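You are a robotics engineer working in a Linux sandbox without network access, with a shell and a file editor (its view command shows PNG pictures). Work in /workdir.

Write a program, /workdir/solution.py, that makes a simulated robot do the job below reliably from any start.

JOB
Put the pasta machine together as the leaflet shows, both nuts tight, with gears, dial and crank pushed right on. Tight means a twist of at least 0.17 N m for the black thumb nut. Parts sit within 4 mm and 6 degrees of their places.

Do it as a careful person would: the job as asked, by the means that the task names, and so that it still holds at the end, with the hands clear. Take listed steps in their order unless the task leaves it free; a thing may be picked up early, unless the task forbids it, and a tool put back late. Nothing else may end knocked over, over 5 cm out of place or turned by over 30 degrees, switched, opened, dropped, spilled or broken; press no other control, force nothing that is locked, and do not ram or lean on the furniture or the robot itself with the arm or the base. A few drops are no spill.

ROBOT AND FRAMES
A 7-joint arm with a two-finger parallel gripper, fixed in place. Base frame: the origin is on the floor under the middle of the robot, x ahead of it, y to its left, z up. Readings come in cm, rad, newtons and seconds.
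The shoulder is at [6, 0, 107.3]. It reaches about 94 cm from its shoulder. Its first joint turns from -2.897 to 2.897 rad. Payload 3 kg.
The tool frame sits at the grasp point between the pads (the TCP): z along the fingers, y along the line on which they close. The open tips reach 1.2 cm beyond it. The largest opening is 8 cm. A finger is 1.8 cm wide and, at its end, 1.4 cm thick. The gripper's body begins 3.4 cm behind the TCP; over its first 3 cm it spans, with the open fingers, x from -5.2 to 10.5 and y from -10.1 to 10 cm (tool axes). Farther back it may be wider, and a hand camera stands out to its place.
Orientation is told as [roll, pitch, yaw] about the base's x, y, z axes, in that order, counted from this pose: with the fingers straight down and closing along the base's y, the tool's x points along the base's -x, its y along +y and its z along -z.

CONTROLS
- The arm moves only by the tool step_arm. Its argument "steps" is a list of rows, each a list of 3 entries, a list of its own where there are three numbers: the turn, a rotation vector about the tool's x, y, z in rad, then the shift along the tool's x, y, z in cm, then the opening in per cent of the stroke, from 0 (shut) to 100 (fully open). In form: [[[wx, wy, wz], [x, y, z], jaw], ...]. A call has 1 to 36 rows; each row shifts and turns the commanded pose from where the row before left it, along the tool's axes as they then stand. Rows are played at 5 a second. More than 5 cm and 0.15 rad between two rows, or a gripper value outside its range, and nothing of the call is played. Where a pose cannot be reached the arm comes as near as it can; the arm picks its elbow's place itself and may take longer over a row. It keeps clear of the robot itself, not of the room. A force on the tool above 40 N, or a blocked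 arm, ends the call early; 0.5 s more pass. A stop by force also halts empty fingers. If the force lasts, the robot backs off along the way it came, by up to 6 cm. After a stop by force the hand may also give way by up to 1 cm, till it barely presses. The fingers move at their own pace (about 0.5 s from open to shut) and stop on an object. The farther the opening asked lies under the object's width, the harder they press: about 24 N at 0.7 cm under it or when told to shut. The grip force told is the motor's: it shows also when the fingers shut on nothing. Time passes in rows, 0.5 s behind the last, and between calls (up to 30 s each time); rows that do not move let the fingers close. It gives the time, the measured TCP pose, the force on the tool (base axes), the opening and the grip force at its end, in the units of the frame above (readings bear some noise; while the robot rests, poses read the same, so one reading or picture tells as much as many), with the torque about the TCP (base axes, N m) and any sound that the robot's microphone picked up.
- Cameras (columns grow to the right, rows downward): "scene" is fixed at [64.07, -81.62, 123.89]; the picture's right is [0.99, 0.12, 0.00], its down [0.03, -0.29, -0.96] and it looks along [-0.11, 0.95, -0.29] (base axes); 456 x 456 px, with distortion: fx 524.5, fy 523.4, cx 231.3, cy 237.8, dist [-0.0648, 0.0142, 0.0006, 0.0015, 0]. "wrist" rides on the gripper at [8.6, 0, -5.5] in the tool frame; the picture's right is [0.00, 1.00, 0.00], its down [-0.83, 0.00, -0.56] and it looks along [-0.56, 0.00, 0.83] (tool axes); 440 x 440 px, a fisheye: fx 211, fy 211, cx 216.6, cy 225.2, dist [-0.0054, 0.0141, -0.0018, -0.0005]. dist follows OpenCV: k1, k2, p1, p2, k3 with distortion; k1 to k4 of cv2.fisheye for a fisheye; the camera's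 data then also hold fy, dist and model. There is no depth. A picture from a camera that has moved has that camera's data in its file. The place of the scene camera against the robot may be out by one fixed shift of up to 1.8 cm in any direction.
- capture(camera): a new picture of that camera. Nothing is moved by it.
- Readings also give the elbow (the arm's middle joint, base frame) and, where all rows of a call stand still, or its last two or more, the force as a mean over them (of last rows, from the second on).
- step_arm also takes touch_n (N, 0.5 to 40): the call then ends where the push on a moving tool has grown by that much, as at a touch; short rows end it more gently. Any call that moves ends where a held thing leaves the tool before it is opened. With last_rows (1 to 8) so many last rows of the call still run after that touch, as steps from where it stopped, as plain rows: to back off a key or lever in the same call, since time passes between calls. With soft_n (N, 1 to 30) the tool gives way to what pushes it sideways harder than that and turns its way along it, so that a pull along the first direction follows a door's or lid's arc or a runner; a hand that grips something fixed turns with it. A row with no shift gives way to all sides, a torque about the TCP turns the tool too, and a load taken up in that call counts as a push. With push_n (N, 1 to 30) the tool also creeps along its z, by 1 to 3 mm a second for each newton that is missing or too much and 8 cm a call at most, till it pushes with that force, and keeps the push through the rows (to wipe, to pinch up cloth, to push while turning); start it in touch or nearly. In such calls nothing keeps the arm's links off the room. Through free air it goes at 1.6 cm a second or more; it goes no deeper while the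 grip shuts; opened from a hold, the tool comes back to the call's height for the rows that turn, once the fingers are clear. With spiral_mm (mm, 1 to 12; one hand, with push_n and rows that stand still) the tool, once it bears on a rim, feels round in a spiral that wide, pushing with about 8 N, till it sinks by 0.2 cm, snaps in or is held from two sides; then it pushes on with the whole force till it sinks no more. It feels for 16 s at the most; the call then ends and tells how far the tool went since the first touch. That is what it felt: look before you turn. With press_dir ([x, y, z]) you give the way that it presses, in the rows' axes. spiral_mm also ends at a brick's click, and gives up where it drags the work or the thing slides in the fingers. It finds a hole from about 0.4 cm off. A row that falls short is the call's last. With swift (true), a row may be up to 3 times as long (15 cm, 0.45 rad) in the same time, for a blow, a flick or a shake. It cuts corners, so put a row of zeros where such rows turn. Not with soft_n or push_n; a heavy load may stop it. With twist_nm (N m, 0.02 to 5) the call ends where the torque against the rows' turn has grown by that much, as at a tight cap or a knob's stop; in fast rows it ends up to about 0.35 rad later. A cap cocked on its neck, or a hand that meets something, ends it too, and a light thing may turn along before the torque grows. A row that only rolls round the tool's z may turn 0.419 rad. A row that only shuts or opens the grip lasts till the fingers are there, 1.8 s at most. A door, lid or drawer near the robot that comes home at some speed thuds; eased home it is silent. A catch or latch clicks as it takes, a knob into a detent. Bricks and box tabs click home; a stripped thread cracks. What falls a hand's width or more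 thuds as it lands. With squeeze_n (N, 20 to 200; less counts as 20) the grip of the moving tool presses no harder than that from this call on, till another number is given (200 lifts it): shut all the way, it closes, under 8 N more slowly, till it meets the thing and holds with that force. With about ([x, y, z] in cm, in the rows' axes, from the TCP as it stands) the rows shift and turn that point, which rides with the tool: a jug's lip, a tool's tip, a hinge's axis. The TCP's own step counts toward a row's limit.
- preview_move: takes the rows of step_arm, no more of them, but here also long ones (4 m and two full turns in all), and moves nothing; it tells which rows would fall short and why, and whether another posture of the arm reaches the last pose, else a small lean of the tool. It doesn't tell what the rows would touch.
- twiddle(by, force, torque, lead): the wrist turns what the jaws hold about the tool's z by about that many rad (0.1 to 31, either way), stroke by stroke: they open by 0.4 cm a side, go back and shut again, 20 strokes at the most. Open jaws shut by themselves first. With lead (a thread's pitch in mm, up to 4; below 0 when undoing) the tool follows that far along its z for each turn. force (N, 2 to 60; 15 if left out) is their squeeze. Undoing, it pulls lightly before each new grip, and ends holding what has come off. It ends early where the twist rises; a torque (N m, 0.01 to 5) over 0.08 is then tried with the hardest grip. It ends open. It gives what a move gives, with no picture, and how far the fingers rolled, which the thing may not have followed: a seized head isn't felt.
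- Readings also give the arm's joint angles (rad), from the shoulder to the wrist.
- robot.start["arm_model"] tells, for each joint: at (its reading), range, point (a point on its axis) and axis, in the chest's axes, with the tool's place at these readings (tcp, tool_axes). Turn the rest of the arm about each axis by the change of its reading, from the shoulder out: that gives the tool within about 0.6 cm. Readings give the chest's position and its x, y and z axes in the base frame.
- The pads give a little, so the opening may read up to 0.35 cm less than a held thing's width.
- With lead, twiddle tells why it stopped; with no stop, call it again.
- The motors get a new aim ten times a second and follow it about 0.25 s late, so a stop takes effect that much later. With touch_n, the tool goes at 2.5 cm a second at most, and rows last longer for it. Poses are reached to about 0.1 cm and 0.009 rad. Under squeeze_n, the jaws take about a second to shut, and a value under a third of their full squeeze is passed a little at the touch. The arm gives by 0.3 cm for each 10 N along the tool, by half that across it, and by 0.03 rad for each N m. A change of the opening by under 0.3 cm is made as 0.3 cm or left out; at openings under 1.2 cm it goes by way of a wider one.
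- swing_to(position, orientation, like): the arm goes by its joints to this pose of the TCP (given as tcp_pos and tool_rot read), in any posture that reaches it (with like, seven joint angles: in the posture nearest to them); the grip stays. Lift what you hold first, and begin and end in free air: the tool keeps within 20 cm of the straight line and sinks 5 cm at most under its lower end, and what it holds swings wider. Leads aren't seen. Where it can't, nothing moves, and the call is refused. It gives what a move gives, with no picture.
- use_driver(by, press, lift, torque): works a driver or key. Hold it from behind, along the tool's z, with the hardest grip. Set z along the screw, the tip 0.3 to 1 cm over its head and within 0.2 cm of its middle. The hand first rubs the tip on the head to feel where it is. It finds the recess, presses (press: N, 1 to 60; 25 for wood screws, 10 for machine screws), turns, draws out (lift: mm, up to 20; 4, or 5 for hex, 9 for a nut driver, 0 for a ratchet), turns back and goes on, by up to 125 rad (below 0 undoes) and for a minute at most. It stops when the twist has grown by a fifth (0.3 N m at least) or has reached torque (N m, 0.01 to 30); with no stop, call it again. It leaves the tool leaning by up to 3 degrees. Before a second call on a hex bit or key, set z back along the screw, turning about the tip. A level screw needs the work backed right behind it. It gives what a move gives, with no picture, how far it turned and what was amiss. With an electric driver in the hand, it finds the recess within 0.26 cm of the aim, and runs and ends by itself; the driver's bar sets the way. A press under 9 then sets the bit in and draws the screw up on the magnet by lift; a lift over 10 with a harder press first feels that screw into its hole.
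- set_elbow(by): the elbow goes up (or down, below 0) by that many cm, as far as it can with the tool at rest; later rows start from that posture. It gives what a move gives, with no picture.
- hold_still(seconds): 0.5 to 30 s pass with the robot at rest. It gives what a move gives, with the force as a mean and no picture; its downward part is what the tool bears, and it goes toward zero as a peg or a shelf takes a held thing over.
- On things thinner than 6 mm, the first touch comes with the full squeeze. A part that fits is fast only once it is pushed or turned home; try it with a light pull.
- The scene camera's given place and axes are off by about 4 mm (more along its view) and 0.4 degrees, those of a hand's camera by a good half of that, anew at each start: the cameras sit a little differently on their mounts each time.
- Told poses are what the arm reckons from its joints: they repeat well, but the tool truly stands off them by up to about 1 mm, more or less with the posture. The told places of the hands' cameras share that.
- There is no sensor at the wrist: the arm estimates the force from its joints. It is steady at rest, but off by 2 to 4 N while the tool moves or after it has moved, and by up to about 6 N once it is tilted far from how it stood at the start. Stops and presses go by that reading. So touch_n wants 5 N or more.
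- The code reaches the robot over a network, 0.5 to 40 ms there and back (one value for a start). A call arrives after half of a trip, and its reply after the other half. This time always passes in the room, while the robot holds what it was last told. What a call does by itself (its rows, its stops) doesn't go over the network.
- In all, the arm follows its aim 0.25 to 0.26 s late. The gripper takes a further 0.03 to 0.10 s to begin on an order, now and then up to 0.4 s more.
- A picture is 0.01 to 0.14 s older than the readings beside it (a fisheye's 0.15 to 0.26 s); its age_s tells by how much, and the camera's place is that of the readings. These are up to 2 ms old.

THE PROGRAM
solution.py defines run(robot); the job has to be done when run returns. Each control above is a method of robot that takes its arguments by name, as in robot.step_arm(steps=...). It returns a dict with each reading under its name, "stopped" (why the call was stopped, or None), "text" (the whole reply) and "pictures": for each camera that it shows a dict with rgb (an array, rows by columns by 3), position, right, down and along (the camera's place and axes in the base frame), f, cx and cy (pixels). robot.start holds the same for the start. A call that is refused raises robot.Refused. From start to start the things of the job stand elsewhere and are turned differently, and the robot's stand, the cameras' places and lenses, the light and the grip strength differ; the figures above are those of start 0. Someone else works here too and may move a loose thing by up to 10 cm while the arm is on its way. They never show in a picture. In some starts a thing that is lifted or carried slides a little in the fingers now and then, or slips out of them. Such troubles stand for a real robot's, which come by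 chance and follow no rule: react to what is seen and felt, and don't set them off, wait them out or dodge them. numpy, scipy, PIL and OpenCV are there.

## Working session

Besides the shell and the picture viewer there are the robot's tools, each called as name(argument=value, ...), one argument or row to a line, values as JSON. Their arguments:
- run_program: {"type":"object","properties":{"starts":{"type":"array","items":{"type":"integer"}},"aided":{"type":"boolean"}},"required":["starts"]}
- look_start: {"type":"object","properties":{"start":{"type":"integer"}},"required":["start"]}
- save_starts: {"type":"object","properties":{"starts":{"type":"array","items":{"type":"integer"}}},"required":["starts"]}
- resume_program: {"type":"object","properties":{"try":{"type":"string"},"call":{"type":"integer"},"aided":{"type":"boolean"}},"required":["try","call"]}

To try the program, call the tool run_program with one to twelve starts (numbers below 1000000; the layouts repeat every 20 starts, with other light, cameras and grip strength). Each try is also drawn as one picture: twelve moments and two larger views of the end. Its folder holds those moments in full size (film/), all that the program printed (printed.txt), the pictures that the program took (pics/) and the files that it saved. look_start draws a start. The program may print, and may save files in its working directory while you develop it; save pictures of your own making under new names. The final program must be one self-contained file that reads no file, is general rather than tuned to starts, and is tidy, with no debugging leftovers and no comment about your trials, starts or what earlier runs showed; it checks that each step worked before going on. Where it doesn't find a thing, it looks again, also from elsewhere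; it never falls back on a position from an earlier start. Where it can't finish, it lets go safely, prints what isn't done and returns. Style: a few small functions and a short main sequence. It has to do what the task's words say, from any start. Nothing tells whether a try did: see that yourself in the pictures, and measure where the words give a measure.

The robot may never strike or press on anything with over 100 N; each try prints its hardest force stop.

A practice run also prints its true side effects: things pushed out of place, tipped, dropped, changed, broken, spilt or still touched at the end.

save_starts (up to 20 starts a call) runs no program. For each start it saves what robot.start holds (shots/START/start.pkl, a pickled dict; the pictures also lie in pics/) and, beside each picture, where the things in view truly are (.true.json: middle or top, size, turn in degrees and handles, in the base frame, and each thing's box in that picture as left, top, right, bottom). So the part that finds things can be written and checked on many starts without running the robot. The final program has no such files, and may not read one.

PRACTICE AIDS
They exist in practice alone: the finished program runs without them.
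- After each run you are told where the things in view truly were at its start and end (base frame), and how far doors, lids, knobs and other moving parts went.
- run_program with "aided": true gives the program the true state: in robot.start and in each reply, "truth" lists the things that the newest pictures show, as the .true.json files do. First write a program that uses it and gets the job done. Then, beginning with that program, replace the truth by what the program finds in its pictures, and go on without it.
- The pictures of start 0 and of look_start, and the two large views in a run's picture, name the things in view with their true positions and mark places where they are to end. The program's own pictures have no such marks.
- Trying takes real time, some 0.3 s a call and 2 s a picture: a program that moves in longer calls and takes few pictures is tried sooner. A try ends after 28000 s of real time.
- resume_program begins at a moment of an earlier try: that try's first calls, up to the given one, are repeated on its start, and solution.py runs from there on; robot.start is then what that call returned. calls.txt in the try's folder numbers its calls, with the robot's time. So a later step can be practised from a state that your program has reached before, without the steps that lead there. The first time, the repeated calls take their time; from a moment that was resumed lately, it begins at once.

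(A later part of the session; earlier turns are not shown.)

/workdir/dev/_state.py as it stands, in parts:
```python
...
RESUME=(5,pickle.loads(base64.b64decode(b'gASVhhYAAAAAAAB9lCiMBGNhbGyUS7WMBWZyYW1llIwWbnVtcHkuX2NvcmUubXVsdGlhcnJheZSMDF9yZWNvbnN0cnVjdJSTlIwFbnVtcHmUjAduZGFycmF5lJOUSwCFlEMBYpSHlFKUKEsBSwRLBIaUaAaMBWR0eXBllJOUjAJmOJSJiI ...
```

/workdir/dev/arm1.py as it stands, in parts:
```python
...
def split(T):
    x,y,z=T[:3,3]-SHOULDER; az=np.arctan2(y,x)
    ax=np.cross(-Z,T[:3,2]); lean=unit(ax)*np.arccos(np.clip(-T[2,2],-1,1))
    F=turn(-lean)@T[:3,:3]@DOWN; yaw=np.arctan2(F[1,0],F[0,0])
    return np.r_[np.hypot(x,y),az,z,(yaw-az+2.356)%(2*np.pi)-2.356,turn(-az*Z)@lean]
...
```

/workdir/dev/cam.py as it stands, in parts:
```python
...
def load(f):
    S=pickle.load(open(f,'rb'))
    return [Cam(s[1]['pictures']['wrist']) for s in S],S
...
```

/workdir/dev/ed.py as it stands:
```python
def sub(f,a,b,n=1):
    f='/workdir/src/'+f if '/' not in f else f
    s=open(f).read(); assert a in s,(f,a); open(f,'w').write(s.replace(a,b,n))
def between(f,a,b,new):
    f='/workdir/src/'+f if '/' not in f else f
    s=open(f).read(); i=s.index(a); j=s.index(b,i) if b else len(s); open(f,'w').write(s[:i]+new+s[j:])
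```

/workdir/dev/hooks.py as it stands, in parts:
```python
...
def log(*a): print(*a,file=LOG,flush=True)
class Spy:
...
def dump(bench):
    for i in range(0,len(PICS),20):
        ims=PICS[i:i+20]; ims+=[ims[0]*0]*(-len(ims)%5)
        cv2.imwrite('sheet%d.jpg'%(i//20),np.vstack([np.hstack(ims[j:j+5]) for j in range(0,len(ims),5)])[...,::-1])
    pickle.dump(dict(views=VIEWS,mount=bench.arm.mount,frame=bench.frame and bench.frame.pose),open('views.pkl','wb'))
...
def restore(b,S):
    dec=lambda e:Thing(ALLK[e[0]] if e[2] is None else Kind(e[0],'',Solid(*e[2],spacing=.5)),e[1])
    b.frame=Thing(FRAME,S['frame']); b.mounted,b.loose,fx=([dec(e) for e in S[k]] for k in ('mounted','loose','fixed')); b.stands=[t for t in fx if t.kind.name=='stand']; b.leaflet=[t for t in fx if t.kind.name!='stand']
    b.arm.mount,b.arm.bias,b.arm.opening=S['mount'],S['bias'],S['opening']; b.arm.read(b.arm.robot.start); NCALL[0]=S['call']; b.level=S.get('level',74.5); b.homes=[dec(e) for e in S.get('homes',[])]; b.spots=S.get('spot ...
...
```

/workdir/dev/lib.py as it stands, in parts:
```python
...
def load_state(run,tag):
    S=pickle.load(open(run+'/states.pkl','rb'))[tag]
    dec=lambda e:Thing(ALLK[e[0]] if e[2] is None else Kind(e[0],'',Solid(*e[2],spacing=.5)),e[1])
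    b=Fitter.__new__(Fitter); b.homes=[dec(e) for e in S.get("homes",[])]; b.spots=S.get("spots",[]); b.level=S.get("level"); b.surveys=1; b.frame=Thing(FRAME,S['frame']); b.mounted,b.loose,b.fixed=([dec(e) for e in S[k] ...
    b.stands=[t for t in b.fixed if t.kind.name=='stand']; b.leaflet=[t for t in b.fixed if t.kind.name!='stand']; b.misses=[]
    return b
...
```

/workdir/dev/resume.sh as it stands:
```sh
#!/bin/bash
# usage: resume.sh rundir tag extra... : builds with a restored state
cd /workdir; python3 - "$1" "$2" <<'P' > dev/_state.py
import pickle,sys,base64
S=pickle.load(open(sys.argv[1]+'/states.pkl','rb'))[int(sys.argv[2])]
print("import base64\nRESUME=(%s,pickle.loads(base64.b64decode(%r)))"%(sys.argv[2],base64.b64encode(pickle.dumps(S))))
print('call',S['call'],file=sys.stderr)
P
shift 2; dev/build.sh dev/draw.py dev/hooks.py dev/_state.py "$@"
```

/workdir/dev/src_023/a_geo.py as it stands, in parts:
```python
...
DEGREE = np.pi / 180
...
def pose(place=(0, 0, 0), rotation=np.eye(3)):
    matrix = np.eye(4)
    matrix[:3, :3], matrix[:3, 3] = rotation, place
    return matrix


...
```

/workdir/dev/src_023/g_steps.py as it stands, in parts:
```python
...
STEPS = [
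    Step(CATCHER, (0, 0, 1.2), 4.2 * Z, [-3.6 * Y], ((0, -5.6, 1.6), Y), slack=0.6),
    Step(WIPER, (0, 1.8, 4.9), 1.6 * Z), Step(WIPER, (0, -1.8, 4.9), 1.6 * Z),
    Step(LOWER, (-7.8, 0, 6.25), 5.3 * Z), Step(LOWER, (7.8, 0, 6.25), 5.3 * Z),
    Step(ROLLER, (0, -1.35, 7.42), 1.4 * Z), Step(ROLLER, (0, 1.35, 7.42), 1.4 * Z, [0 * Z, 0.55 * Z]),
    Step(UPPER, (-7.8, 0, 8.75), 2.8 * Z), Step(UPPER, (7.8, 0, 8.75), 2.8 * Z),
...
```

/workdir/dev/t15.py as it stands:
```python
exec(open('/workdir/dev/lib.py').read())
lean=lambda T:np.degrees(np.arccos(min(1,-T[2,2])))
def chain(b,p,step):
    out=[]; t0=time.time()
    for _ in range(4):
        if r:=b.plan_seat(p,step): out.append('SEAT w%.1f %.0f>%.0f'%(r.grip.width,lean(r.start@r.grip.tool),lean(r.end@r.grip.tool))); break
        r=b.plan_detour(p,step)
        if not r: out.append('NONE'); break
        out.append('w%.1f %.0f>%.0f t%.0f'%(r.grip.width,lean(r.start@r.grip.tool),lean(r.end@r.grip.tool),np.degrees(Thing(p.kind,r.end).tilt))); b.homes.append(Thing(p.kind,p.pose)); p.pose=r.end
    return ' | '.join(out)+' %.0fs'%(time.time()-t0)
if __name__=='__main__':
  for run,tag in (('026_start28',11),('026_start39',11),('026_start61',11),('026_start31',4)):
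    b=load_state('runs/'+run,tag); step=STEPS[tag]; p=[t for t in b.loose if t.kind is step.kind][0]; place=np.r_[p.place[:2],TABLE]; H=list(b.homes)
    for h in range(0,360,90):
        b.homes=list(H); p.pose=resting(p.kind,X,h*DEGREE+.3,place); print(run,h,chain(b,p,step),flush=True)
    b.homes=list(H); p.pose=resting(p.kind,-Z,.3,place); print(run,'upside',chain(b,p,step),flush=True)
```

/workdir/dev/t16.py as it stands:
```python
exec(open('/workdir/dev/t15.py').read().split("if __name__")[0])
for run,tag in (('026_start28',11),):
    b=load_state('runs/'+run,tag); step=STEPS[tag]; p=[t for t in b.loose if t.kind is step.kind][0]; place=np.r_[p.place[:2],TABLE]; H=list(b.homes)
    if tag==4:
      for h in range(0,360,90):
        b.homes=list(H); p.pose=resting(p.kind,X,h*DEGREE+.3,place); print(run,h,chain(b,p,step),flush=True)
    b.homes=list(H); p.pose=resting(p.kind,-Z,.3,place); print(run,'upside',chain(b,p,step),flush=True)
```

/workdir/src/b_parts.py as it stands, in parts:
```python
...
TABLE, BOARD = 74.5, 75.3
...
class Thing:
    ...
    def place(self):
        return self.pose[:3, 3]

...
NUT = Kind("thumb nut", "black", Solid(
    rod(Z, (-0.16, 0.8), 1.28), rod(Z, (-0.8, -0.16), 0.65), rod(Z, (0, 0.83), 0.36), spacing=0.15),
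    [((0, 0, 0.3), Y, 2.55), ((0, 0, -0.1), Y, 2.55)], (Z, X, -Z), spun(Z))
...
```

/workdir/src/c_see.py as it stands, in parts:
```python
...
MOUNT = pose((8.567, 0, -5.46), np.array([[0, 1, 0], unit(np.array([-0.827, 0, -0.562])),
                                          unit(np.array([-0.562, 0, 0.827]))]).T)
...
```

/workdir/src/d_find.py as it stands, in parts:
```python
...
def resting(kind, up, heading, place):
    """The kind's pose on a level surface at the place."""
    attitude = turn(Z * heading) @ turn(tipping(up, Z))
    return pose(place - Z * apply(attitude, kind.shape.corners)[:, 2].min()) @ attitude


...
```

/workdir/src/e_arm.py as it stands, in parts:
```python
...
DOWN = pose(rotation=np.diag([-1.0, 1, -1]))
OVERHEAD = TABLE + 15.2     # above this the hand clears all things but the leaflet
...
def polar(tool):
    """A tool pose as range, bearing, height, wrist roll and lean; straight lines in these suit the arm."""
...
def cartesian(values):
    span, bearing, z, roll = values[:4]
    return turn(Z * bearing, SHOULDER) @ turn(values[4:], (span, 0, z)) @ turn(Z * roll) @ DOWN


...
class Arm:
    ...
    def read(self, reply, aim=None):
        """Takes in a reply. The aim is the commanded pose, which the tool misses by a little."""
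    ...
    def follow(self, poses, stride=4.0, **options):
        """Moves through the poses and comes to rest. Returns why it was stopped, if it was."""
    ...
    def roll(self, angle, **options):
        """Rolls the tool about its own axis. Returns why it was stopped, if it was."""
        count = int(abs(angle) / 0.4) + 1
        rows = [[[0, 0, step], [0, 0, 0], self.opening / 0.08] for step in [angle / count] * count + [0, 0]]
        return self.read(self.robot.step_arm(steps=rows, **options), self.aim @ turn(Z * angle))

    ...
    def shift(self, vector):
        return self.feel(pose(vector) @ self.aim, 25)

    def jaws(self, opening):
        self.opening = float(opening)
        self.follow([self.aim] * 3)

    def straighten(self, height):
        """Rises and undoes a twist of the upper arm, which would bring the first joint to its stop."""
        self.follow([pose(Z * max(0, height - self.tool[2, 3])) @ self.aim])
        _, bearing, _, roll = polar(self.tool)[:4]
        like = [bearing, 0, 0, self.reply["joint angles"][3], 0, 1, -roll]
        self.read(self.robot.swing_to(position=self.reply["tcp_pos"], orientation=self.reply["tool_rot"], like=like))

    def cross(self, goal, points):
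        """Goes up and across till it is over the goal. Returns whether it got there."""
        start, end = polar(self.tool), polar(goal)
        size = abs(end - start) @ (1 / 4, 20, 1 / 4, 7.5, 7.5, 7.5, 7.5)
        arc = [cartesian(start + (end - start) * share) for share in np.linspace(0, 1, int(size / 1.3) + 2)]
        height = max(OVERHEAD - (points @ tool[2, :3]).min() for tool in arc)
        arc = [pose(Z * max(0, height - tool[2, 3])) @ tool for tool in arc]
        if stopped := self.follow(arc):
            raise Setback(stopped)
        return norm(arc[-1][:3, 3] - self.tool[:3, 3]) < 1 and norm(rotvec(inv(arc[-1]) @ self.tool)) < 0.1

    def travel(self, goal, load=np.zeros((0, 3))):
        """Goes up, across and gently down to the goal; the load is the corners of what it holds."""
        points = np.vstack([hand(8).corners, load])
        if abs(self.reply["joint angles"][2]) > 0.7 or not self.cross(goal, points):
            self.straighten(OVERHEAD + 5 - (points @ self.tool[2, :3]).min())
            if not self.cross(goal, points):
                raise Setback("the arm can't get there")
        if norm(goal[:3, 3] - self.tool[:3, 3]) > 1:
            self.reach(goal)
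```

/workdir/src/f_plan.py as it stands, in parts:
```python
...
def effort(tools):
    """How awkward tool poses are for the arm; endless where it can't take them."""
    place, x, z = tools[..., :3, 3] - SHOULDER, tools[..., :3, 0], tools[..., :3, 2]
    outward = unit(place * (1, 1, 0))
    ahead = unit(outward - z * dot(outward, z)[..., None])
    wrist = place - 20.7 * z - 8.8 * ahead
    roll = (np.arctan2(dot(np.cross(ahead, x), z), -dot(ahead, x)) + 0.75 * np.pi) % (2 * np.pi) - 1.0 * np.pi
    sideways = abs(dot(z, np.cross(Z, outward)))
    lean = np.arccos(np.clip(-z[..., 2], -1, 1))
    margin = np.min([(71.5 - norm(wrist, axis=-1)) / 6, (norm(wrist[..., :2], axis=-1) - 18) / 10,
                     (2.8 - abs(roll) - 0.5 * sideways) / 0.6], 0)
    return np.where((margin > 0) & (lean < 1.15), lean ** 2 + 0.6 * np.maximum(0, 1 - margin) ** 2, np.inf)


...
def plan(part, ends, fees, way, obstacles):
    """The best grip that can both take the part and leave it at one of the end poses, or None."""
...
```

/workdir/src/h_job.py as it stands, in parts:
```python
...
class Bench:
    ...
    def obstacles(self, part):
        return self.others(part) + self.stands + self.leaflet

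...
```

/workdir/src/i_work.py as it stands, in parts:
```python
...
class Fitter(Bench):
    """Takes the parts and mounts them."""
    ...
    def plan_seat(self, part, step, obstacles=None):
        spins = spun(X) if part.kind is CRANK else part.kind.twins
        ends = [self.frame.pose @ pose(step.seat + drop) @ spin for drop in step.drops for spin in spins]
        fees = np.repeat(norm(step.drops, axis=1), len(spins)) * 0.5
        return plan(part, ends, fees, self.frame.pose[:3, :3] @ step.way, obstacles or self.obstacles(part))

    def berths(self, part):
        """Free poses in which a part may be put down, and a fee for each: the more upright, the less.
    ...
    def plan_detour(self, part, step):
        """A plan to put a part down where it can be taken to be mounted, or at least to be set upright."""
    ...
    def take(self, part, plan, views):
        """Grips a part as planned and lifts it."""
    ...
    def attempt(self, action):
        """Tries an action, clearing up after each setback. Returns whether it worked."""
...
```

```bash
cd /workdir; python3 - <<'P'
exec(open('/workdir/dev/ed.py').read())
between('i_work.py','    def plan_detour(self, part, step):','    def take(self, part, plan, views):','''    def plan_detour(self, part, step):
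        """A plan to put a part down more upright, or where it can next be set more upright or be mounted."""
        (ends, fees), obstacles, tried = self.berths(part), self.obstacles(part), []
        while len(tried) < 24 and (detour := plan(part, ends, fees, 3 * Z, obstacles)):
            moved = Thing(part.kind, detour.end)
            if (moved.tilt < part.tilt - 0.5 or self.plan_seat(moved, step, obstacles)
                    or plan(moved, ends, np.where(fees < 2 * moved.tilt, 0, np.inf), 3 * Z, obstacles)):
                return detour
            fees[(ends == detour.end).all((1, 2))] = np.inf
            tried.append(detour)
        return tried[len(self.homes) % len(tried)] if tried else None

''')
P
timeout 300 python3 dev/t16.py 2>&1 | tail -3
cat > dev/x6.py <<'P'
def series(arm,tag):
    for size,n in ((0.04,10),(0.12,8),(0.3,6)):
        T=[]
        for _ in range(n): arm.roll(size); T.append(arm.twist)
        log(' SER',tag,size,np.array(T),'mean %.2f sd %.2f'%(np.mean(T),np.std(T)))
    T=[]
    for _ in range(4): arm.read(arm.robot.hold_still(seconds=1)); T.append(arm.twist)
    log(' SER',tag,'still',np.array(T))
def probe(self,nut,tag):
    arm=self.arm
    start = cartesian(np.r_[polar(pose(np.r_[nut.place[:2], self.level + 12.4]) @ DOWN)[:3], 3.3, 0, 0, 0])
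    arm.opening = 3.6; arm.travel(start)
    if tag=='loose': series(arm,'open'); arm.roll(polar(arm.tool)[3] - 3.3); arm.follow([start])
    arm.jaws(0); series(arm,tag); arm.jaws(3.6); arm.roll(polar(arm.tool)[3] - 2); 
    for tq in (0.2,0.2,0.25,0.3):
        r=arm.robot.twiddle(by=3,torque=tq,force=40,lead=1.0); arm.read(r); log(' SER twiddle',tag,tq,[x for x in r['text'].split('\n') if x.split(':')[0] in ('clock','fingers rolled','strokes','stopped','wrist_torque','width')])
    arm.opening=3.6; arm.shift(3*Z)
def tighten(self,nut):
    probe(self,nut,'loose'); probe(self,[t for t in self.mounted if t.kind is NUT][0],'tight'); raise KeyError
Fitter.tighten=tighten
def run(robot):
    b=Fitter(Spy(robot)); restore(b,RESUME[1])
    try: b.attempt(partial(b.install,STEPS[11]))
    except Exception: log(traceback.format_exc()[-600:])
    dump(b)
P
dev/resume.sh runs/026_start28 11 dev/x6.py
```

```text
026_start28 upside w2.5 45>30 t105 | w2.5 14>15 t90 | SEAT w2.5 45>45 12scall 562
```

resume_program(
  try="026_start28",
  call=562,
  aided=true,
)

```text
start 28: the program ran to its end; ended at 1323 s after 44 calls; force stops 0; side effects: pm nut1 is still touched; picture: runs/027_start28/film.png
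truly, at the start (base frame, cm): pasta machine frame middle [45.7, 39.3, 80.6], turned -30.0 degrees; lower bearing middle [25.8, 78.9, 76.5], turned 113.0 degrees; upper bearing middle [27.1, 63.0, 76.5], turned -47.0 degrees; roller wiper middle [31.6, 69.9, 76.4], turned -47.0 degrees; pasta roller middle [74.2, 22.7, 76.9], turned -136.0 degrees; brass gear middle [56.3, 16.3, 76.9], turned 129.0 degrees; lower bearing middle [23.9, 52.5, 76.5], turned -47.0 degrees; upper bearing middle [10.3, 64.1, 76.5], turned 123.0 degrees; roller wiper middle [35.3, 73.3, 76.4], turned -47.0 degrees; pasta roller middle [78.7, 26.8, 76.9], turned -136.0 degrees; brass gear middle [60.4, 11.9, 76.9], turned 129.0 degrees; thickness dial middle [14.0, 61.0, 77.2], turned 133.0 degrees; pasta crank middle [19.6, 68.8, 76.9], turned -137.0 degrees; roller cover middle [66.6, 18.5, 76.4], turned -47.0 degrees; feed hopper middle [63.3, 47.7, 77.2], turned -45.0 degrees; flour catcher middle [51.6, 59.4, 76.6], turned -45.0 degrees
truly, at the end (base frame, cm): pasta machine frame middle [45.5, 39.1, 80.6], turned -30.0 degrees; lower bearing middle [52.3, 35.2, 80.7], turned -30.0 degrees; upper bearing middle [38.8, 43.0, 83.2], turned 150.0 degrees; roller wiper middle [46.4, 40.7, 79.4], turned -30.0 degrees; pasta roller middle [45.0, 37.9, 81.9], turned -120.0 degrees; brass gear middle [56.3, 16.3, 76.9], turned 125.0 degrees; lower bearing middle [38.8, 43.0, 80.7], turned -30.0 degrees; upper bearing middle [52.3, 35.2, 83.2], turned 150.0 degrees; roller wiper middle [44.6, 37.5, 79.4], turned -30.0 degrees; pasta roller middle [46.3, 40.2, 81.9], turned -120.0 degrees; brass gear middle [60.4, 11.9, 76.9], turned 130.0 degrees; thickness dial middle [14.0, 61.0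, 77.2], turned 58.0 degrees; pasta crank middle [19.6, 68.8, 76.9], turned -137.0 degrees; roller cover middle [45.6, 39.0, 84.8], turned -30.0 degrees; feed hopper middle [63.3, 47.7, 77.2], turned -45.0 degrees; flour catcher middle [45.4, 38.8, 77.0], turned -30.0 degrees
Setback: the thumb nut does not sit in the fingers as it should
Setback: something is in the way
Setback: it found no way there; nothing moved
Setback: it found no way there; nothing moved
Setback: it found no way there; nothing moved
```

```bash
cd /workdir; cut -c1-230 runs/027_start28/log.txt; ls runs/027_start28
```

```text
 plan thumb nut w 2.55 tcp in part [-0.69  0.    0.7 ] picktilt 29 room 0.35 lean [-38.  38.] cam [ 0. -0.] end [-7.8  4.1 11.3]
   563 t1212 19  [60.35 -6.79 91.5 ] F [0.2 0.4 0.2] w 7.99 0.0  q [-0.12  0.22 -0.    2.22 -0.01  0.7  -0.13]
   565 t1215 10  [70.22  7.33 91.59] F [-0.3 -0.3  0.7] w 7.99 0.1  q [ 0.06  0.47  0.06  1.83 -0.04  0.85  0.13]
 locate thumb nut [64.73  0.34 75.76] sc 0.77 tilt 92.0
 plan NONE thumb nut
 detour w 2.55 tilt 92->90 lean 3->0 [48.66 21.61 75.78]
   567 t1226 15  [64.66 -0.15 91.14] F [-0.9  0.5 -0.1] w 3.81 0.0  q [-0.21  0.34  0.21  2.06 -0.02  0.77 -0.92]
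   568 t1232 13 8 [64.72 -0.2  80.34] F [0.3 0.3 0.2] w 3.81 0.1  q [-0.19  0.56  0.17  2.05 -0.07  0.56 -0.9 ]
   570 t1234 6 8 [64.57 -0.08 77.14] F [ 0.1 -1.  -0.3] w 3.81 0.1  q [-0.17  0.63  0.16  2.04 -0.09  0.51 -0.89]
   571 t1235 3 8 [64.53  0.02 76.39] F [ 0. -1. -1.] w 3.81 0.1  q [-0.17  0.65  0.16  2.03 -0.09  0.49 -0.89]
   572 t1237 5  [64.53  0.02 76.39] F [-0.1 -1.1 -1. ] w 2.37 42.7  q [-0.17  0.65  0.16  2.03 -0.09  0.49 -0.89]
   573 t1239 5 25 [64.55  0.04 79.35] F [-1.1 -0.6  0. ] w 2.37 43.4  q [-0.18  0.58  0.17  2.05 -0.08  0.54 -0.89]
   574 t1244 22  [48.71 21.33 91.68] F [-0.1 -1.7  0.2] w 2.37 42.3  q [-0.09  0.05  0.54  2.46 -0.04  0.64 -1.87]
   575 t1250 15 8 [48.68 21.29 79.41] F [-0.3  0.2 -0.3] w 2.37 43.2  q [ 0.04  0.39  0.35  2.44 -0.39  0.35 -1.61]
   577 t1251 4 8 [48.75 21.3  77.92] F [ 0.1 -0.6 -0.3] w 2.37 42.6  q [ 0.07  0.44  0.32  2.43 -0.43  0.32 -1.59]
   578 t1254 12 8 [48.75 21.34 76.39] F [ 0.2 -0.5  1.4] w 2.37 43.1 stopped in row 10: the force on the tool changed by as much as was ask q [ 0.11  0.48  0.28  2.41 -0.47  0.3  -1.55]
   579 t1256 5  [48.76 21.33 76.4 ] F [ 0.3 -0.5  1.4] w 3.26 0.0  q [ 0.11  0.48  0.28  2.41 -0.47  0.3  -1.55]
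   580 t1258 7 8 [48.73 21.32 80.38] F [-0.5 -0.3 -0.8] w 3.26 0.1  q [ 0.03  0.37  0.37  2.45 -0.38  0.38 -1.62]
 put_down [48.66 21.61 75.78] up [1. 0. 0.]
   581 t1263 21  [47.82 13.26 91.5 ] F [-1.   0.6 -0.5] w 7.99 0.0  q [-0.12 -0.06  0.43  2.6   0.04  0.6  -0.19]
   583 t1266 12  [50.35 30.21 91.52] F [-0.3  0.7 -0.6] w 7.99 0.1  q [ 0.08  0.22  0.52  2.26 -0.16  0.69  0.24]
 locate thumb nut [48.95 21.83 75.71] sc 0.77 tilt 91.0
 plan thumb nut w 2.55 tcp in part [-0.69  0.    0.7 ] picktilt 31 room 0.12 lean [ 26. -49.] cam [ 0. -0.] end [-7.8  4.1 11.3]
   585 t1273 19  [50.84 19.89 91.77] F [-0.7  0.3  2.5] w 3.18 0.0  q [-0.12  0.23  0.4   2.22  0.44  1.04  0.76]
   586 t1279 14 8 [50.84 19.92 79.75] F [-0.2 -0.5  1.4] w 3.18 0.1  q [-0.11  0.51  0.4   2.21  0.39  0.78  0.71]
   588 t1281 6 8 [49.73 21.1  77.02] F [-0.3 -0.8  1. ] w 3.18 0.0  q [-0.08  0.57  0.4   2.22  0.4   0.71  0.7 ]
   589 t1282 3 8 [49.35 21.35 76.31] F [ 0.5 -0.4  0.9] w 3.18 0.0  q [-0.08  0.58  0.4   2.23  0.4   0.69  0.7 ]
   590 t1284 5  [49.35 21.35 76.31] F [ 0.4 -0.4  0.8] w 2.41 43.1  q [-0.08  0.58  0.4   2.23  0.4   0.69  0.7 ]
   591 t1286 5 25 [49.41 21.36 79.31] F [-0.8 -0.1  1.5] w 2.41 42.9  q [-0.09  0.5   0.41  2.24  0.41  0.74  0.72]
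   592 t1294 36  [40.8  45.98 96.36] F [ 0.1 -1.3  0.4] w 2.41 42.9  q [ 0.01  0.2   0.84  2.33  1.84  0.55 -2.44]
   593 t1297 8 8 [40.71 45.91 90.59] F [-1.2 -0.5  0.8] w 2.41 43.2  q [ 0.06  0.38  0.78  2.29  1.94  0.51 -2.67]
 track thumb nut [-7.82  4.02 15.52] [0.1 0.1 0.2] hold [0.2 0.  0.9] frame [45.58 39.18 74.52] sc 0.71 0.43
   595 t1299 5 8 [40.83 45.97 88.31] F [-1.5  0.5  1. ] w 2.41 42.7  q [ 0.09  0.45  0.75  2.27  1.97  0.5  -2.74]
 SETBACK the thumb nut does not sit in the fingers as it should
   597 t1301 6  [ 40.77  45.99 101.35] F [ 0.5 -2.3  1.4] w 2.41 42.4  q [ 0.02  0.04  0.83  2.35  1.76  0.61 -2.25]
   598 t1306 swing_to [ 40.73  45.94 101.36] [ 40.77  45.99 101.35] None q [-0.63  0.9   1.33  2.45 -0.85 -0.13 -0.36]
   599 t1311 24  [48.61 20.92 96.31] F [-0.1 -0.2  1.5] w 2.41 43.0  q [-1.44  1.45  1.42  2.58 -0.81  0.53 -0.98]
   600 t1318 20 8 [48.63 21.07 80.4 ] F [-1.  -1.2  4. ] w 2.41 43.3 stopped in row 18: the force on the tool changed by as much as was ask q [-1.28  1.5   1.04  2.46 -0.91  0.33 -1.2 ]
 SETBACK something is in the way
   601 t1321 8  [ 48.59  20.74 101.27] F [1.2 0.2 0.5] w 2.41 42.9  q [-1.47  1.41  1.55  2.59 -0.7   0.57 -0.96]
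   602 t1322 3  [ 48.61  20.76 101.36] F [1.4 0.  0.5] w 2.41 43.4  q [-1.47  1.4   1.55  2.59 -0.7   0.57 -0.96]
   603 t1323 3  [ 48.62  20.76 101.45] F [1.4 0.  0.6] w 2.41 43.3  q [-1.47  1.4   1.56  2.59 -0.69  0.57 -0.96]
calls.txt
film
film.png
log.txt
pics
printed.txt
sheet0.jpg
solution.py
views.pkl
```

View /workdir/runs/027_start28/film.png

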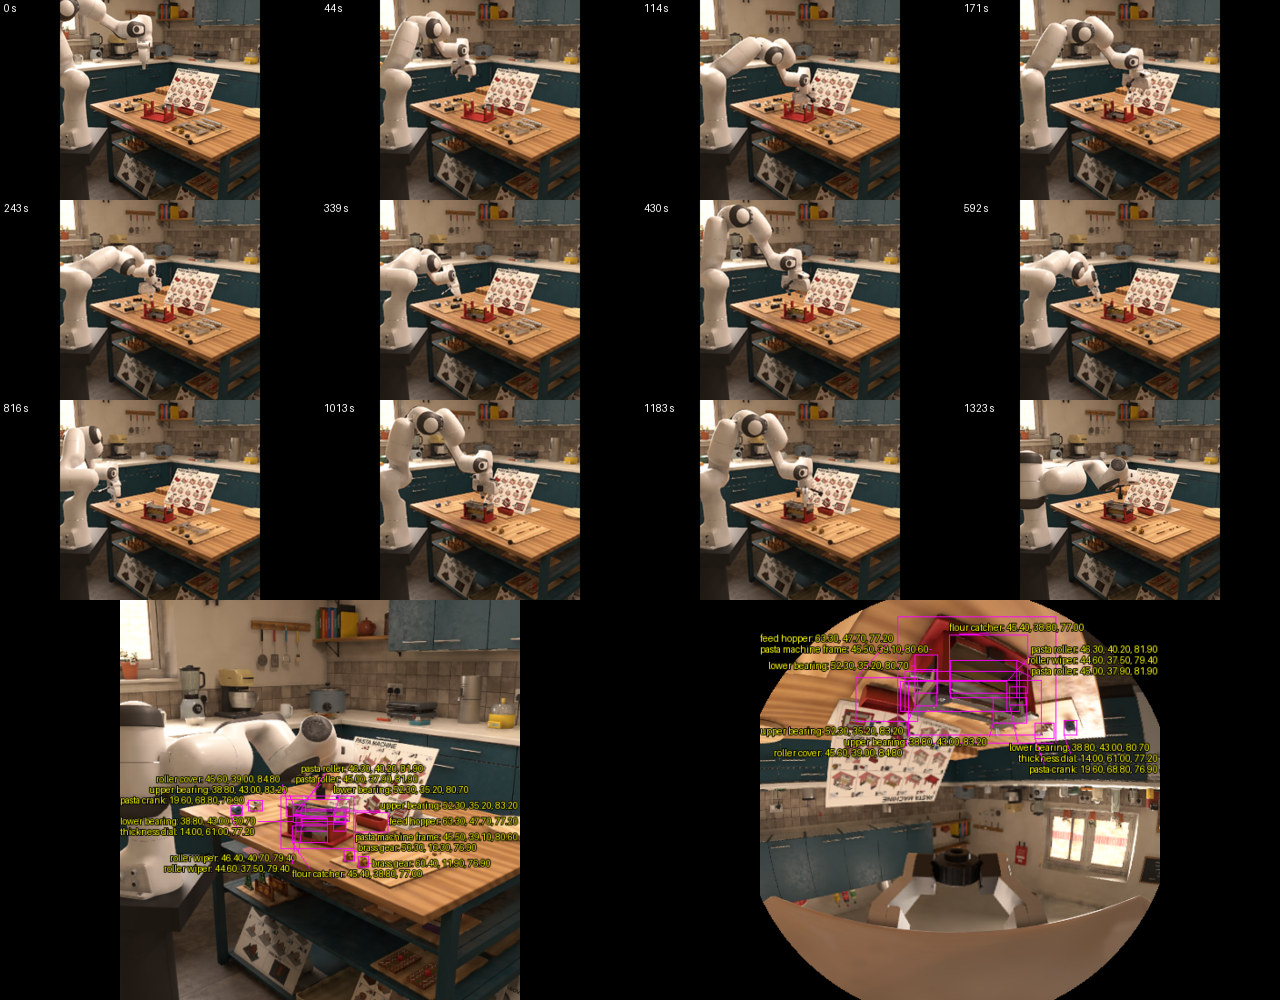

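View /workdir/runs/027_start28/sheet0.jpg

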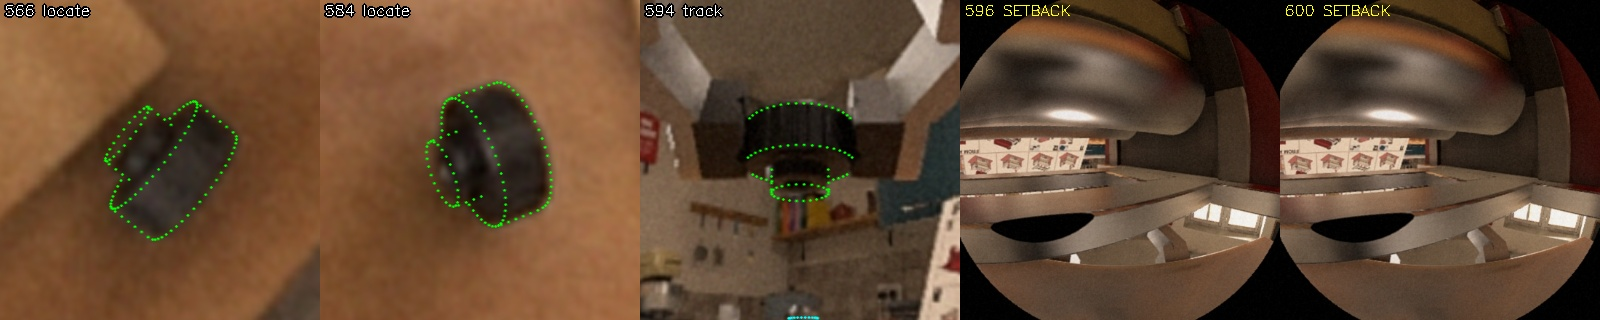

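```bash
cd /workdir; python3 - <<'P'
import pickle,glob
f=sorted(glob.glob('shots/*/start.pkl'))[0]
S=pickle.load(open(f,'rb')); import pprint; pprint.pprint(S['arm_model'],width=200); print([k for k in S])
P
grep -h swing_to runs/02[4-6]*/log.txt | cut -c1-200
```

```text
{'at': [0.3632, -0.62029, 0.00733, 2.76757, 0.00454, 0.99309, 0.36739],
 'axis': [[0.0, 0.0, 1.0], [-0.3552, 0.9348, 0.0], [-0.5433, -0.2065, 0.8138], [-0.3607, 0.9327, -0.0042], [0.7827, 0.3003, -0.5452], [-0.3584, 0.9336, -0.0004], [0.0012, 0.0001, -1.0]],
 'point': [[6.0, 0.0, 0.0], [6.0, 0.0, 0.0], [-11.17, -6.52, 25.71], [-4.91, -4.08, 30.51], [29.33, 9.1, 16.49], [29.33, 9.1, 16.49], [37.55, 12.25, 5.8]],
 'range': [[-2.86234, 2.86234], [-1.72788, 1.72788], [-2.86234, 2.86234], [0.10472, 3.03687], [-2.86234, 2.86234], [-0.57596, 3.12414], [-3.64774, 2.07694]],
 'slides': [False, False, False, False, False, False, False],
 'tcp': [37.57, 12.25, -4.2],
 'tool_axes': [[-1.0, 0.0008, -0.0012], [0.0008, 1.0, 0.0001], [0.0012, 0.0001, -1.0]]}
['stopped', 'text', 'clock', 'tcp_pos', 'tool_rot', 'contact_force', 'wrist_torque', 'width', 'grasp_force', 'joint angles', 'elbow', 'chest position', 'chest axes', 'pictures', 'arm_model']
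   183 t429 swing_to [ 29.67 -41.99  95.91] [ 29.64 -41.94  95.96] None q [-1.14 -0.03  0.08  2.42  0.01  0.75 -0.09]
   122 t288 swing_to [28.99 46.07 95.81] [28.99 46.06 95.82] None q [ 1.04  0.06  0.07  2.31  0.    0.77 -0.14]
   322 t768 swing_to [27.   62.96 97.38] [27.01 62.98 97.36] None q [ 1.21  0.44  0.05  1.72 -0.03  0.98 -2.62]
   378 t878 swing_to [46.06 38.97 95.9 ] [46.05 39.   95.9 ] None q [ 0.89  0.17 -0.12  2.15  0.03  0.82  1.27]
   17 t42 swing_to [14.48 46.26 97.04] [14.52 46.27 97.04] None q [ 1.3  -0.09  0.09  2.46  0.02  0.76  0.89]
   127 t300 swing_to [31.26 31.44 95.86] [31.28 31.42 95.85] None q [ 0.63 -0.27  0.28  2.68  0.1   0.72  0.34]
   154 t353 swing_to [31.32 31.28 95.87] [31.32 31.31 95.89] None q [ 0.7  -0.26  0.2   2.68  0.08  0.72  0.35]
   196 t454 swing_to [10.59 45.04 95.92] [10.58 45.01 95.9 ] None q [ 1.41 -0.12  0.07  2.52  0.01  0.73  0.15]
   432 t1104 swing_to [10.87 44.97 95.82] [10.86 44.97 95.86] None q [ 1.41 -0.11  0.05  2.52  0.    0.73  0.16]
   64 t194 swing_to [27.22 34.83 96.11] [27.25 34.86 96.06] None q [ 1.22 -0.33 -0.22  2.82 -0.37  0.41 -2.56]
   123 t314 swing_to [14.99 47.79 95.81] [15.04 47.76 95.83] None q [ 0.95 -0.02  0.43  2.42  0.01  0.74 -0.15]
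   143 t363 swing_to [28.1  46.25 95.85] [28.11 46.26 95.87] None q [ 1.    0.05  0.12  2.33  0.    0.76 -2.75]
   230 t567 swing_to [22.02 52.39 95.95] [22.03 52.37 95.91] None q [ 1.32  0.14 -0.05  2.2   0.01  0.8  -0.13]
   502 t1087 swing_to [19.35 36.87 95.84] [19.3  36.89 95.85] None q [ 1.19 -0.29  0.03  2.71  0.01  0.73 -0.2 ]
   535 t1217 swing_to [ 12.56  36.91 101.98] [ 12.59  36.9  102.  ] None q [ 0.95 -0.74  0.67  2.96 -0.69  0.45  1.38]
   566 t1330 swing_to [ 7.01 49.12 95.88] [ 7.   49.12 95.88] None q [ 0.81 -0.01  0.73  2.39  0.01  0.76  0.14]
   604 t1437 swing_to [19.21 36.92 95.86] [19.22 36.92 95.85] None q [ 1.2  -0.29  0.03  2.71  0.    0.72 -0.18]
   65 t185 swing_to [45.32 32.71 95.81] [45.31 32.72 95.83] None q [ 0.42  0.05  0.27  2.33 -0.02  0.77  0.24]
   125 t309 swing_to [24.1  48.93 95.83] [24.1  48.94 95.83] None q [ 1.24  0.07 -0.02  2.29  0.01  0.77  0.13]
   360 t889 swing_to [36.68 52.47 95.98] [36.71 52.51 95.94] None q [ 1.04  0.3  -0.    1.96 -0.01  0.88 -0.11]
   663 t1464 swing_to [48.47 43.09 95.78] [48.48 43.08 95.79] None q [ 0.77  0.3   0.02  1.98 -0.02  0.86 -1.91]
   811 t1836 swing_to [28.49 47.74 95.9 ] [28.5  47.73 95.87] None q [ 1.22  0.09 -0.09  2.27  0.02  0.78  0.64]
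   146 t356 swing_to [ 44.49 -21.88  95.88] [ 44.45 -21.9   95.83] None q [-0.28 -0.15 -0.24  2.56 -0.05  0.72 -2.64]
   227 t536 swing_to [ 36.13 -23.54  95.86] [ 36.08 -23.5   95.86] None q [-0.65 -0.33 -0.01  2.75  0.01  0.71  0.3 ]
   282 t673 swing_to [ 60.6  -16.41  97.38] [ 60.57 -16.37  97.35] None q [-0.3   0.18  0.01  2.11  0.    0.85 -2.75]
   724 t1593 swing_to [ -6.21 -36.85  95.83] [ -6.2  -36.81  95.85] None q [-1.91 -0.3   0.02  2.72  0.01  0.72 -0.18]
   743 t1642 swing_to [50.3  -3.15 96.3 ] [50.28 -3.11 96.28] None q [ 0.08 -0.12 -0.14  2.51 -0.08  0.81  0.77]
   766 t1699 swing_to [ -0.38 -42.05  96.07] [ -0.36 -42.02  96.04] None q [-1.66 -0.19 -0.07  2.61  0.02  0.73 -1.03]
   795 t1771 swing_to [56.59  3.01 95.82] [56.56  2.96 95.85] None q [-0.18  0.04  0.24  2.34 -0.01  0.76  0.15]
   814 t1817 swing_to [ -6.21 -36.89  95.89] [ -6.23 -36.85  95.86] None q [-1.9  -0.3   0.01  2.73  0.01  0.72 -0.19]
   833 t1867 swing_to [50.35 -3.02 96.24] [50.33 -3.02 96.25] None q [ 0.02 -0.12 -0.08  2.51 -0.07  0.81  0.77]
   856 t1922 swing_to [ -0.41 -42.05  95.99] [ -0.42 -42.03  96.01] None q [-1.67 -0.19 -0.06  2.61  0.04  0.73 -1.04]
   881 t1986 swing_to [49.97 -2.87 96.25] [49.99 -2.86 96.3 ] None q [ 0.03 -0.13 -0.09  2.52 -0.06  0.81  0.75]
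   902 t2038 swing_to [ -0.39 -42.05  96.05] [ -0.41 -42.04  96.01] None q [-1.66 -0.19 -0.07  2.6   0.03  0.74 -1.04]
```

```bash
cd /workdir; python3 - <<'P'
exec(open('/workdir/dev/ed.py').read())
between('e_arm.py','    def straighten(self, height):','    def cross(self, goal, points):','''    def straighten(self, points):
        """Points down from high up, and undoes a twist of the upper arm, which would bring the first joint to its stop."""
        span, bearing, _, roll = polar(self.tool)[:4]
        upright = cartesian(np.r_[span, bearing, 0, roll, 0, 0, 0])
        upright[2, 3] = OVERHEAD + 5 - (points @ upright[2, :3]).min()
        self.cross(upright, points)
        like = [bearing, 0, 0, self.reply["joint angles"][3], 0, 1, -roll]
        with suppress(self.robot.Refused):
            self.read(self.robot.swing_to(position=self.reply["tcp_pos"], orientation=self.reply["tool_rot"], like=like))

''')
sub('e_arm.py','self.straighten(OVERHEAD + 5 - (points @ self.tool[2, :3]).min())','self.straighten(points)')
sub('f_plan.py','''    return np.where((margin > 0) & (lean < 1.15), lean ** 2''','''    sighted = tools[..., 2, :3] @ MOUNT[:3, 3] > -2.6
    return np.where((margin > 0) & (lean < 1.15) & sighted, lean ** 2''')
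sub('f_plan.py','''endless where it can't take them."""''','''endless where it can't take them or the camera would hang too low."""''')
P
cat > dev/t16.py <<'P'
exec(open('/workdir/dev/t15.py').read().split("if __name__")[0])
for run,tag in (('026_start28',11),('026_start39',11),('026_start61',11)):
    b=load_state('runs/'+run,tag); step=STEPS[tag]; p=[t for t in b.loose if t.kind is step.kind][0]; place=np.r_[p.place[:2],TABLE]; H=list(b.homes)
    for h in range(0,360,90):
        b.homes=list(H); p.pose=resting(p.kind,X,h*DEGREE+.3,place); print(run,h,chain(b,p,step),flush=True)
P
timeout 300 python3 dev/t16.py 2>&1 | tail -12; dev/resume.sh runs/026_start28 11 dev/x6.py
```

```text
026_start28 0 w2.5 0>0 t90 | SEAT w2.5 45>45 5s
026_start28 90 SEAT w2.5 45>45 1s
026_start28 180 SEAT w2.5 45>45 1s
026_start28 270 SEAT w2.5 45>45 1s
026_start39 0 SEAT w2.5 45>45 1s
026_start39 90 SEAT w2.5 45>45 1s
026_start39 180 SEAT w2.5 45>45 1s
026_start39 270 w2.5 0>0 t90 | SEAT w2.5 45>45 3s
026_start61 0 SEAT w2.5 45>45 1s
026_start61 90 SEAT w2.5 45>45 1s
026_start61 180 w2.5 0>0 t90 | SEAT w2.5 45>45 5s
026_start61 270 w2.5 0>0 t90 | SEAT w2.5 45>45 3scall 562
```

resume_program(
  try="026_start28",
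  call=562,
  aided=true,
)

```text
start 28: the program ran to its end; ended at 1852 s after 249 calls; force stops 0; side effects: none; picture: runs/028_start28/film.png
truly, at the start (base frame, cm): pasta machine frame middle [45.7, 39.3, 80.6], turned -30.0 degrees; lower bearing middle [25.8, 78.9, 76.5], turned 113.0 degrees; upper bearing middle [27.1, 63.0, 76.5], turned -47.0 degrees; roller wiper middle [31.6, 69.9, 76.4], turned -47.0 degrees; pasta roller middle [74.2, 22.7, 76.9], turned -136.0 degrees; brass gear middle [56.3, 16.3, 76.9], turned 129.0 degrees; lower bearing middle [23.9, 52.5, 76.5], turned -47.0 degrees; upper bearing middle [10.3, 64.1, 76.5], turned 123.0 degrees; roller wiper middle [35.3, 73.3, 76.4], turned -47.0 degrees; pasta roller middle [78.7, 26.8, 76.9], turned -136.0 degrees; brass gear middle [60.4, 11.9, 76.9], turned 129.0 degrees; thickness dial middle [14.0, 61.0, 77.2], turned 133.0 degrees; pasta crank middle [19.6, 68.8, 76.9], turned -137.0 degrees; roller cover middle [66.6, 18.5, 76.4], turned -47.0 degrees; feed hopper middle [63.3, 47.7, 77.2], turned -45.0 degrees; flour catcher middle [51.6, 59.4, 76.6], turned -45.0 degrees
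truly, at the end (base frame, cm): pasta machine frame middle [45.5, 39.1, 80.6], turned -30.0 degrees; lower bearing middle [52.3, 35.2, 80.7], turned -30.0 degrees; upper bearing middle [38.8, 42.9, 83.2], turned 150.0 degrees; roller wiper middle [46.4, 40.6, 79.4], turned -30.0 degrees; pasta roller middle [45.0, 37.9, 81.9], turned -120.0 degrees; brass gear middle [56.3, 16.3, 76.9], turned 125.0 degrees; lower bearing middle [38.8, 43.0, 80.7], turned -30.0 degrees; upper bearing middle [52.3, 35.2, 83.2], turned 150.0 degrees; roller wiper middle [44.6, 37.5, 79.4], turned -30.0 degrees; pasta roller middle [46.3, 40.2, 81.9], turned -120.0 degrees; brass gear middle [60.4, 11.9, 76.9], turned 130.0 degrees; thickness dial middle [14.0, 61.0, 77.2], turned 58.0 degrees; pasta crank middle [19.6, 68.8, 76.9], turned -137.0 degrees; roller cover middle [45.6, 39.0, 84.8], turned -30.0 degrees; feed hopper middle [63.3, 47.7, 77.2], turned -45.0 degrees; flour catcher middle [45.4, 38.8, 77.0], turned -30.0 degrees
Setback: something is in the way
Setback: something is in the way
Setback: the thumb nut is not where it was
```

```bash
cd /workdir; grep -v "^   [0-9]" runs/028_start28/log.txt | cut -c1-260; grep -B4 SETBACK runs/028_start28/log.txt | cut -c1-220
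```

```text
 plan thumb nut w 2.55 tcp in part [-0.69  0.    0.7 ] picktilt 29 room 0.35 lean [-38.  38.] cam [ 0. -0.] end [-7.8  4.1 11.3]
 locate thumb nut [64.77  0.29 75.64] sc 0.78 tilt 92.0
 plan NONE thumb nut
 detour w 2.55 tilt 92->90 lean 4->0 [36.91 30.61 75.78]
 put_down [36.91 30.61 75.78] up [1. 0. 0.]
 locate thumb nut [37.03 30.47 75.8 ] sc 0.76 tilt 90.0
 plan thumb nut w 2.55 tcp in part [-0.42  0.    0.72] picktilt 45 room 0.30 lean [11. 43.] cam [0. 1.] end [-7.8  4.1 11.3]
 SETBACK something is in the way
 plan thumb nut w 2.55 tcp in part [0.42 0.   0.72] picktilt 45 room 0.30 lean [11. 43.] cam [0. 1.] end [-7.8  4.1 11.3]
 locate thumb nut [36.95 30.48 75.93] sc 0.75 tilt 93.0
 plan thumb nut w 2.55 tcp in part [-0.42  0.    0.32] picktilt 48 room 0.18 lean [11. 43.] cam [0. 1.] end [-7.8  4.1 11.3]
 SETBACK something is in the way
 seek [(array([61.39, 46.13, 76.61]), 0.56)]
 plan NONE thumb nut
 SETBACK the thumb nut is not where it was
 seek [(array([48.3 , 43.1 , 83.97]), 0.6)]
 plan thumb nut w 2.55 tcp in part [-0.   0.   0.6] picktilt 29 room 0.32 lean [0. 0.] cam [-0. -1.] end [-7.8  4.1 11.3]
 locate thumb nut [36.54 30.26 75.7 ] sc 0.67 tilt 162.0
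 plan NONE thumb nut
 detour w 2.55 tilt 162->105 lean 27->30 [31.66 49.36 75.94]
 put_down [31.66 49.36 75.94] up [ 0.97  0.   -0.26]
 locate thumb nut [31.76 49.73 75.21] sc 0.97 tilt 2.0
 plan thumb nut w 2.55 tcp in part [-0.   0.   0.6] picktilt 2 room 0.27 lean [ 0. -0.] cam [-0. -1.] end [-7.8  4.1 11.3]
 track thumb nut [-7.82  4.14 16.01] [ 0.2 -0.3  0. ] hold [-0.01  0.    0.6 ] frame [45.52 39.13 74.52] sc 0.69 0.73
 track thumb nut [-7.73  4.08 13.22] [ 0.2 -0.3  0.2] hold [-0.01  0.01  0.6 ] frame [45.48 39.16 74.52] sc 0.70 0.88
 lacking 0.64
 lacking 0.64
 INSPECT thumb nut off [-0.03  0.05  0.57] [-0.1  0.1 -0.2] sc 0.77 0.83 [45.55 39.14 74.52] TRUE frame [45.5, 39.1] -30.0 | 
 SER open 0.04 [ 0.07  0.19  0.09  0.    0.09 -0.08  0.11  0.05  0.15  0.1 ] mean 0.08 sd 0.07
 SER open 0.12 [ 0.   -0.11  0.07  0.17  0.   -0.01  0.12 -0.11] mean 0.02 sd 0.09
 SER open 0.3 [ 0.09 -0.18  0.15 -0.08 -0.05  0.16] mean 0.01 sd 0.13
 SER open still [0.16 0.16 0.17 0.16]
 SER loose 0.04 [-0.03  0.08  0.05  0.05  0.03  0.13  0.13  0.02 -0.05  0.01] mean 0.04 sd 0.06
 SER loose 0.12 [ 0.21 -0.02  0.03  0.1   0.13  0.   -0.04  0.07] mean 0.06 sd 0.08
 SER loose 0.3 [ 0.13  0.04 -0.07  0.17 -0.03  0.  ] mean 0.04 sd 0.09
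 SER loose still [0.   0.01 0.   0.01]
 SER twiddle loose 0.2 ['clock: 1694.7', 'wrist_torque: [-0.13, 0.03, 0.24]', 'width: 3.74', 'fingers rolled: 3.002', 'strokes: 2']
 SER twiddle loose 0.2 ['clock: 1710.2', 'wrist_torque: [0.06, 0.01, 0.14]', 'width: 3.7', 'fingers rolled: 3.002', 'strokes: 2']
 SER twiddle loose 0.25 ['clock: 1732.6', 'wrist_torque: [-0.02, -0.17, -0.05]', 'width: 3.77', 'fingers rolled: 3.002', 'strokes: 3']
 SER twiddle loose 0.3 ['clock: 1755.7', 'wrist_torque: [-0.24, -0.11, 0.01]', 'width: 3.77', 'fingers rolled: 3.002', 'strokes: 3']
 SER tight 0.04 [0.68 0.44 0.35 0.49 0.36 0.18 0.43 0.14 0.17 0.49] mean 0.37 sd 0.16
 SER tight 0.12 [0.19 0.29 0.37 0.48 0.3  0.14 0.04 0.26] mean 0.26 sd 0.13
 SER tight 0.3 [ 0.32  0.35  0.38  0.15  0.27 -0.03] mean 0.24 sd 0.14
 SER tight still [-0.16  0.09  0.03 -0.16]
 SER twiddle tight 0.2 ['clock: 1817.4', 'wrist_torque: [-0.23, -0.04, 0.16]', 'width: 3.63', 'fingers rolled: 0.017', 'strokes: 2', 'stopped: the twist at the wrist rose to the torque asked for']
 SER twiddle tight 0.2 ['clock: 1828.1', 'wrist_torque: [-0.04, -0.05, -0.03]', 'width: 3.63', 'fingers rolled: 0.0', 'strokes: 2', 'stopped: the twist at the wrist rose to the torque asked for']
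 SER twiddle tight 0.25 ['clock: 1838.8', 'wrist_torque: [-0.17, -0.04, 0.04]', 'width: 3.63', 'fingers rolled: 0.017', 'strokes: 2', 'stopped: the twist at the wrist rose to the torque asked for']
 SER twiddle tight 0.3 ['clock: 1849.5', 'wrist_torque: [-0.13, -0.11, 0.0]', 'width: 3.63', 'fingers rolled: 0.0', 'strokes: 2', 'stopped: the twist at the wrist rose to the torque asked for']
~~~~~~~~^^^^^^^^^^^^^^^^^^^^^^^^^^^^^^
  File "solution.py", line 1315, in attempt
    action()
    ~~~~~~^^
  File "solution.py", line 1282, in install
    if not self.settle(part, step, True):
           ~~~~~~~~~~~^^^^^^^^^^^^^^^^^^
  File "solution.py", line 1246, in settle
    self.tighten(part)
    ~~~~~~~~~~~~^^^^^^
  File "solution.py", line 1458, in tighten
    probe(self,nut,'loose'); probe(self,[t for t in self.mounted if t.kind is NUT][0],'tight'); raise KeyError
                                                                                                ^^^^^^^^^^^^^^
KeyError

   585 t1283 34  [34.48 27.85 93.27] F [ 0.4  1.5 -0.9] w 3.18 0.1  q [-1.34  0.65  1.79  2.82 -2.42  0.38 -1.34]
   586 t1290 17 8 [34.44 27.87 79.01] F [-0.2  0.7 -0.3] w 3.18 0.0  q [-0.94  1.13  1.09  2.75 -2.86  0.77 -1.49]
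   588 t1292 6 8 [36.06 29.57 76.74] F [ 0.4  1.  -0.4] w 3.18 0.0  q [-0.98  1.41  1.02  2.67 -2.85  0.85 -1.76]
   589 t1293 3 8 [36.23 29.68 76.59] F [0.  0.7 0.2] w 3.18 0.0  q [-0.97  1.4   1.02  2.67 -2.85  0.84 -1.75] out of reach, approached as far as the arm can: row 1 (row 1: joint 5 at its end (1 is at the shoulder); shor
 SETBACK something is in the way
--
 locate thumb nut [36.95 30.48 75.93] sc 0.75 tilt 93.0
 plan thumb nut w 2.55 tcp in part [-0.42  0.    0.32] picktilt 48 room 0.18 lean [11. 43.] cam [0. 1.] end [-7.8  4.1 11.3]
   602 t1334 34  [34.4  28.16 93.32] F [0.2 1.1 0.2] w 3.18 0.0  q [-1.37  0.58  1.88  2.83 -2.5   0.41 -1.2 ]
   603 t1340 17 8 [34.41 28.29 80.68] F [0.5 0.5 0.2] w 3.18 0.1  q [-0.96  1.12  1.14  2.79 -2.86  0.85 -1.49] out of reach, approached as far as the arm can: row 14 (row 14: joint 5 at its end (1 is at the shoulder); s
 SETBACK something is in the way
--
 seek [(array([61.39, 46.13, 76.61]), 0.56)]
 plan NONE thumb nut
   632 t1424 18  [62.35 37.87 91.48] F [-0.2 -0.5  0.1] w 7.96 0.1  q [ 0.48  0.57  0.12  1.68 -0.09  0.9  -0.05]
   634 t1426 9  [58.26 52.19 91.46] F [ 0.4 -1.4  0.6] w 7.96 0.1  q [ 0.68  0.77  0.15  1.34 -0.12  1.04  0.15]
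 SETBACK the thumb nut is not where it was
```

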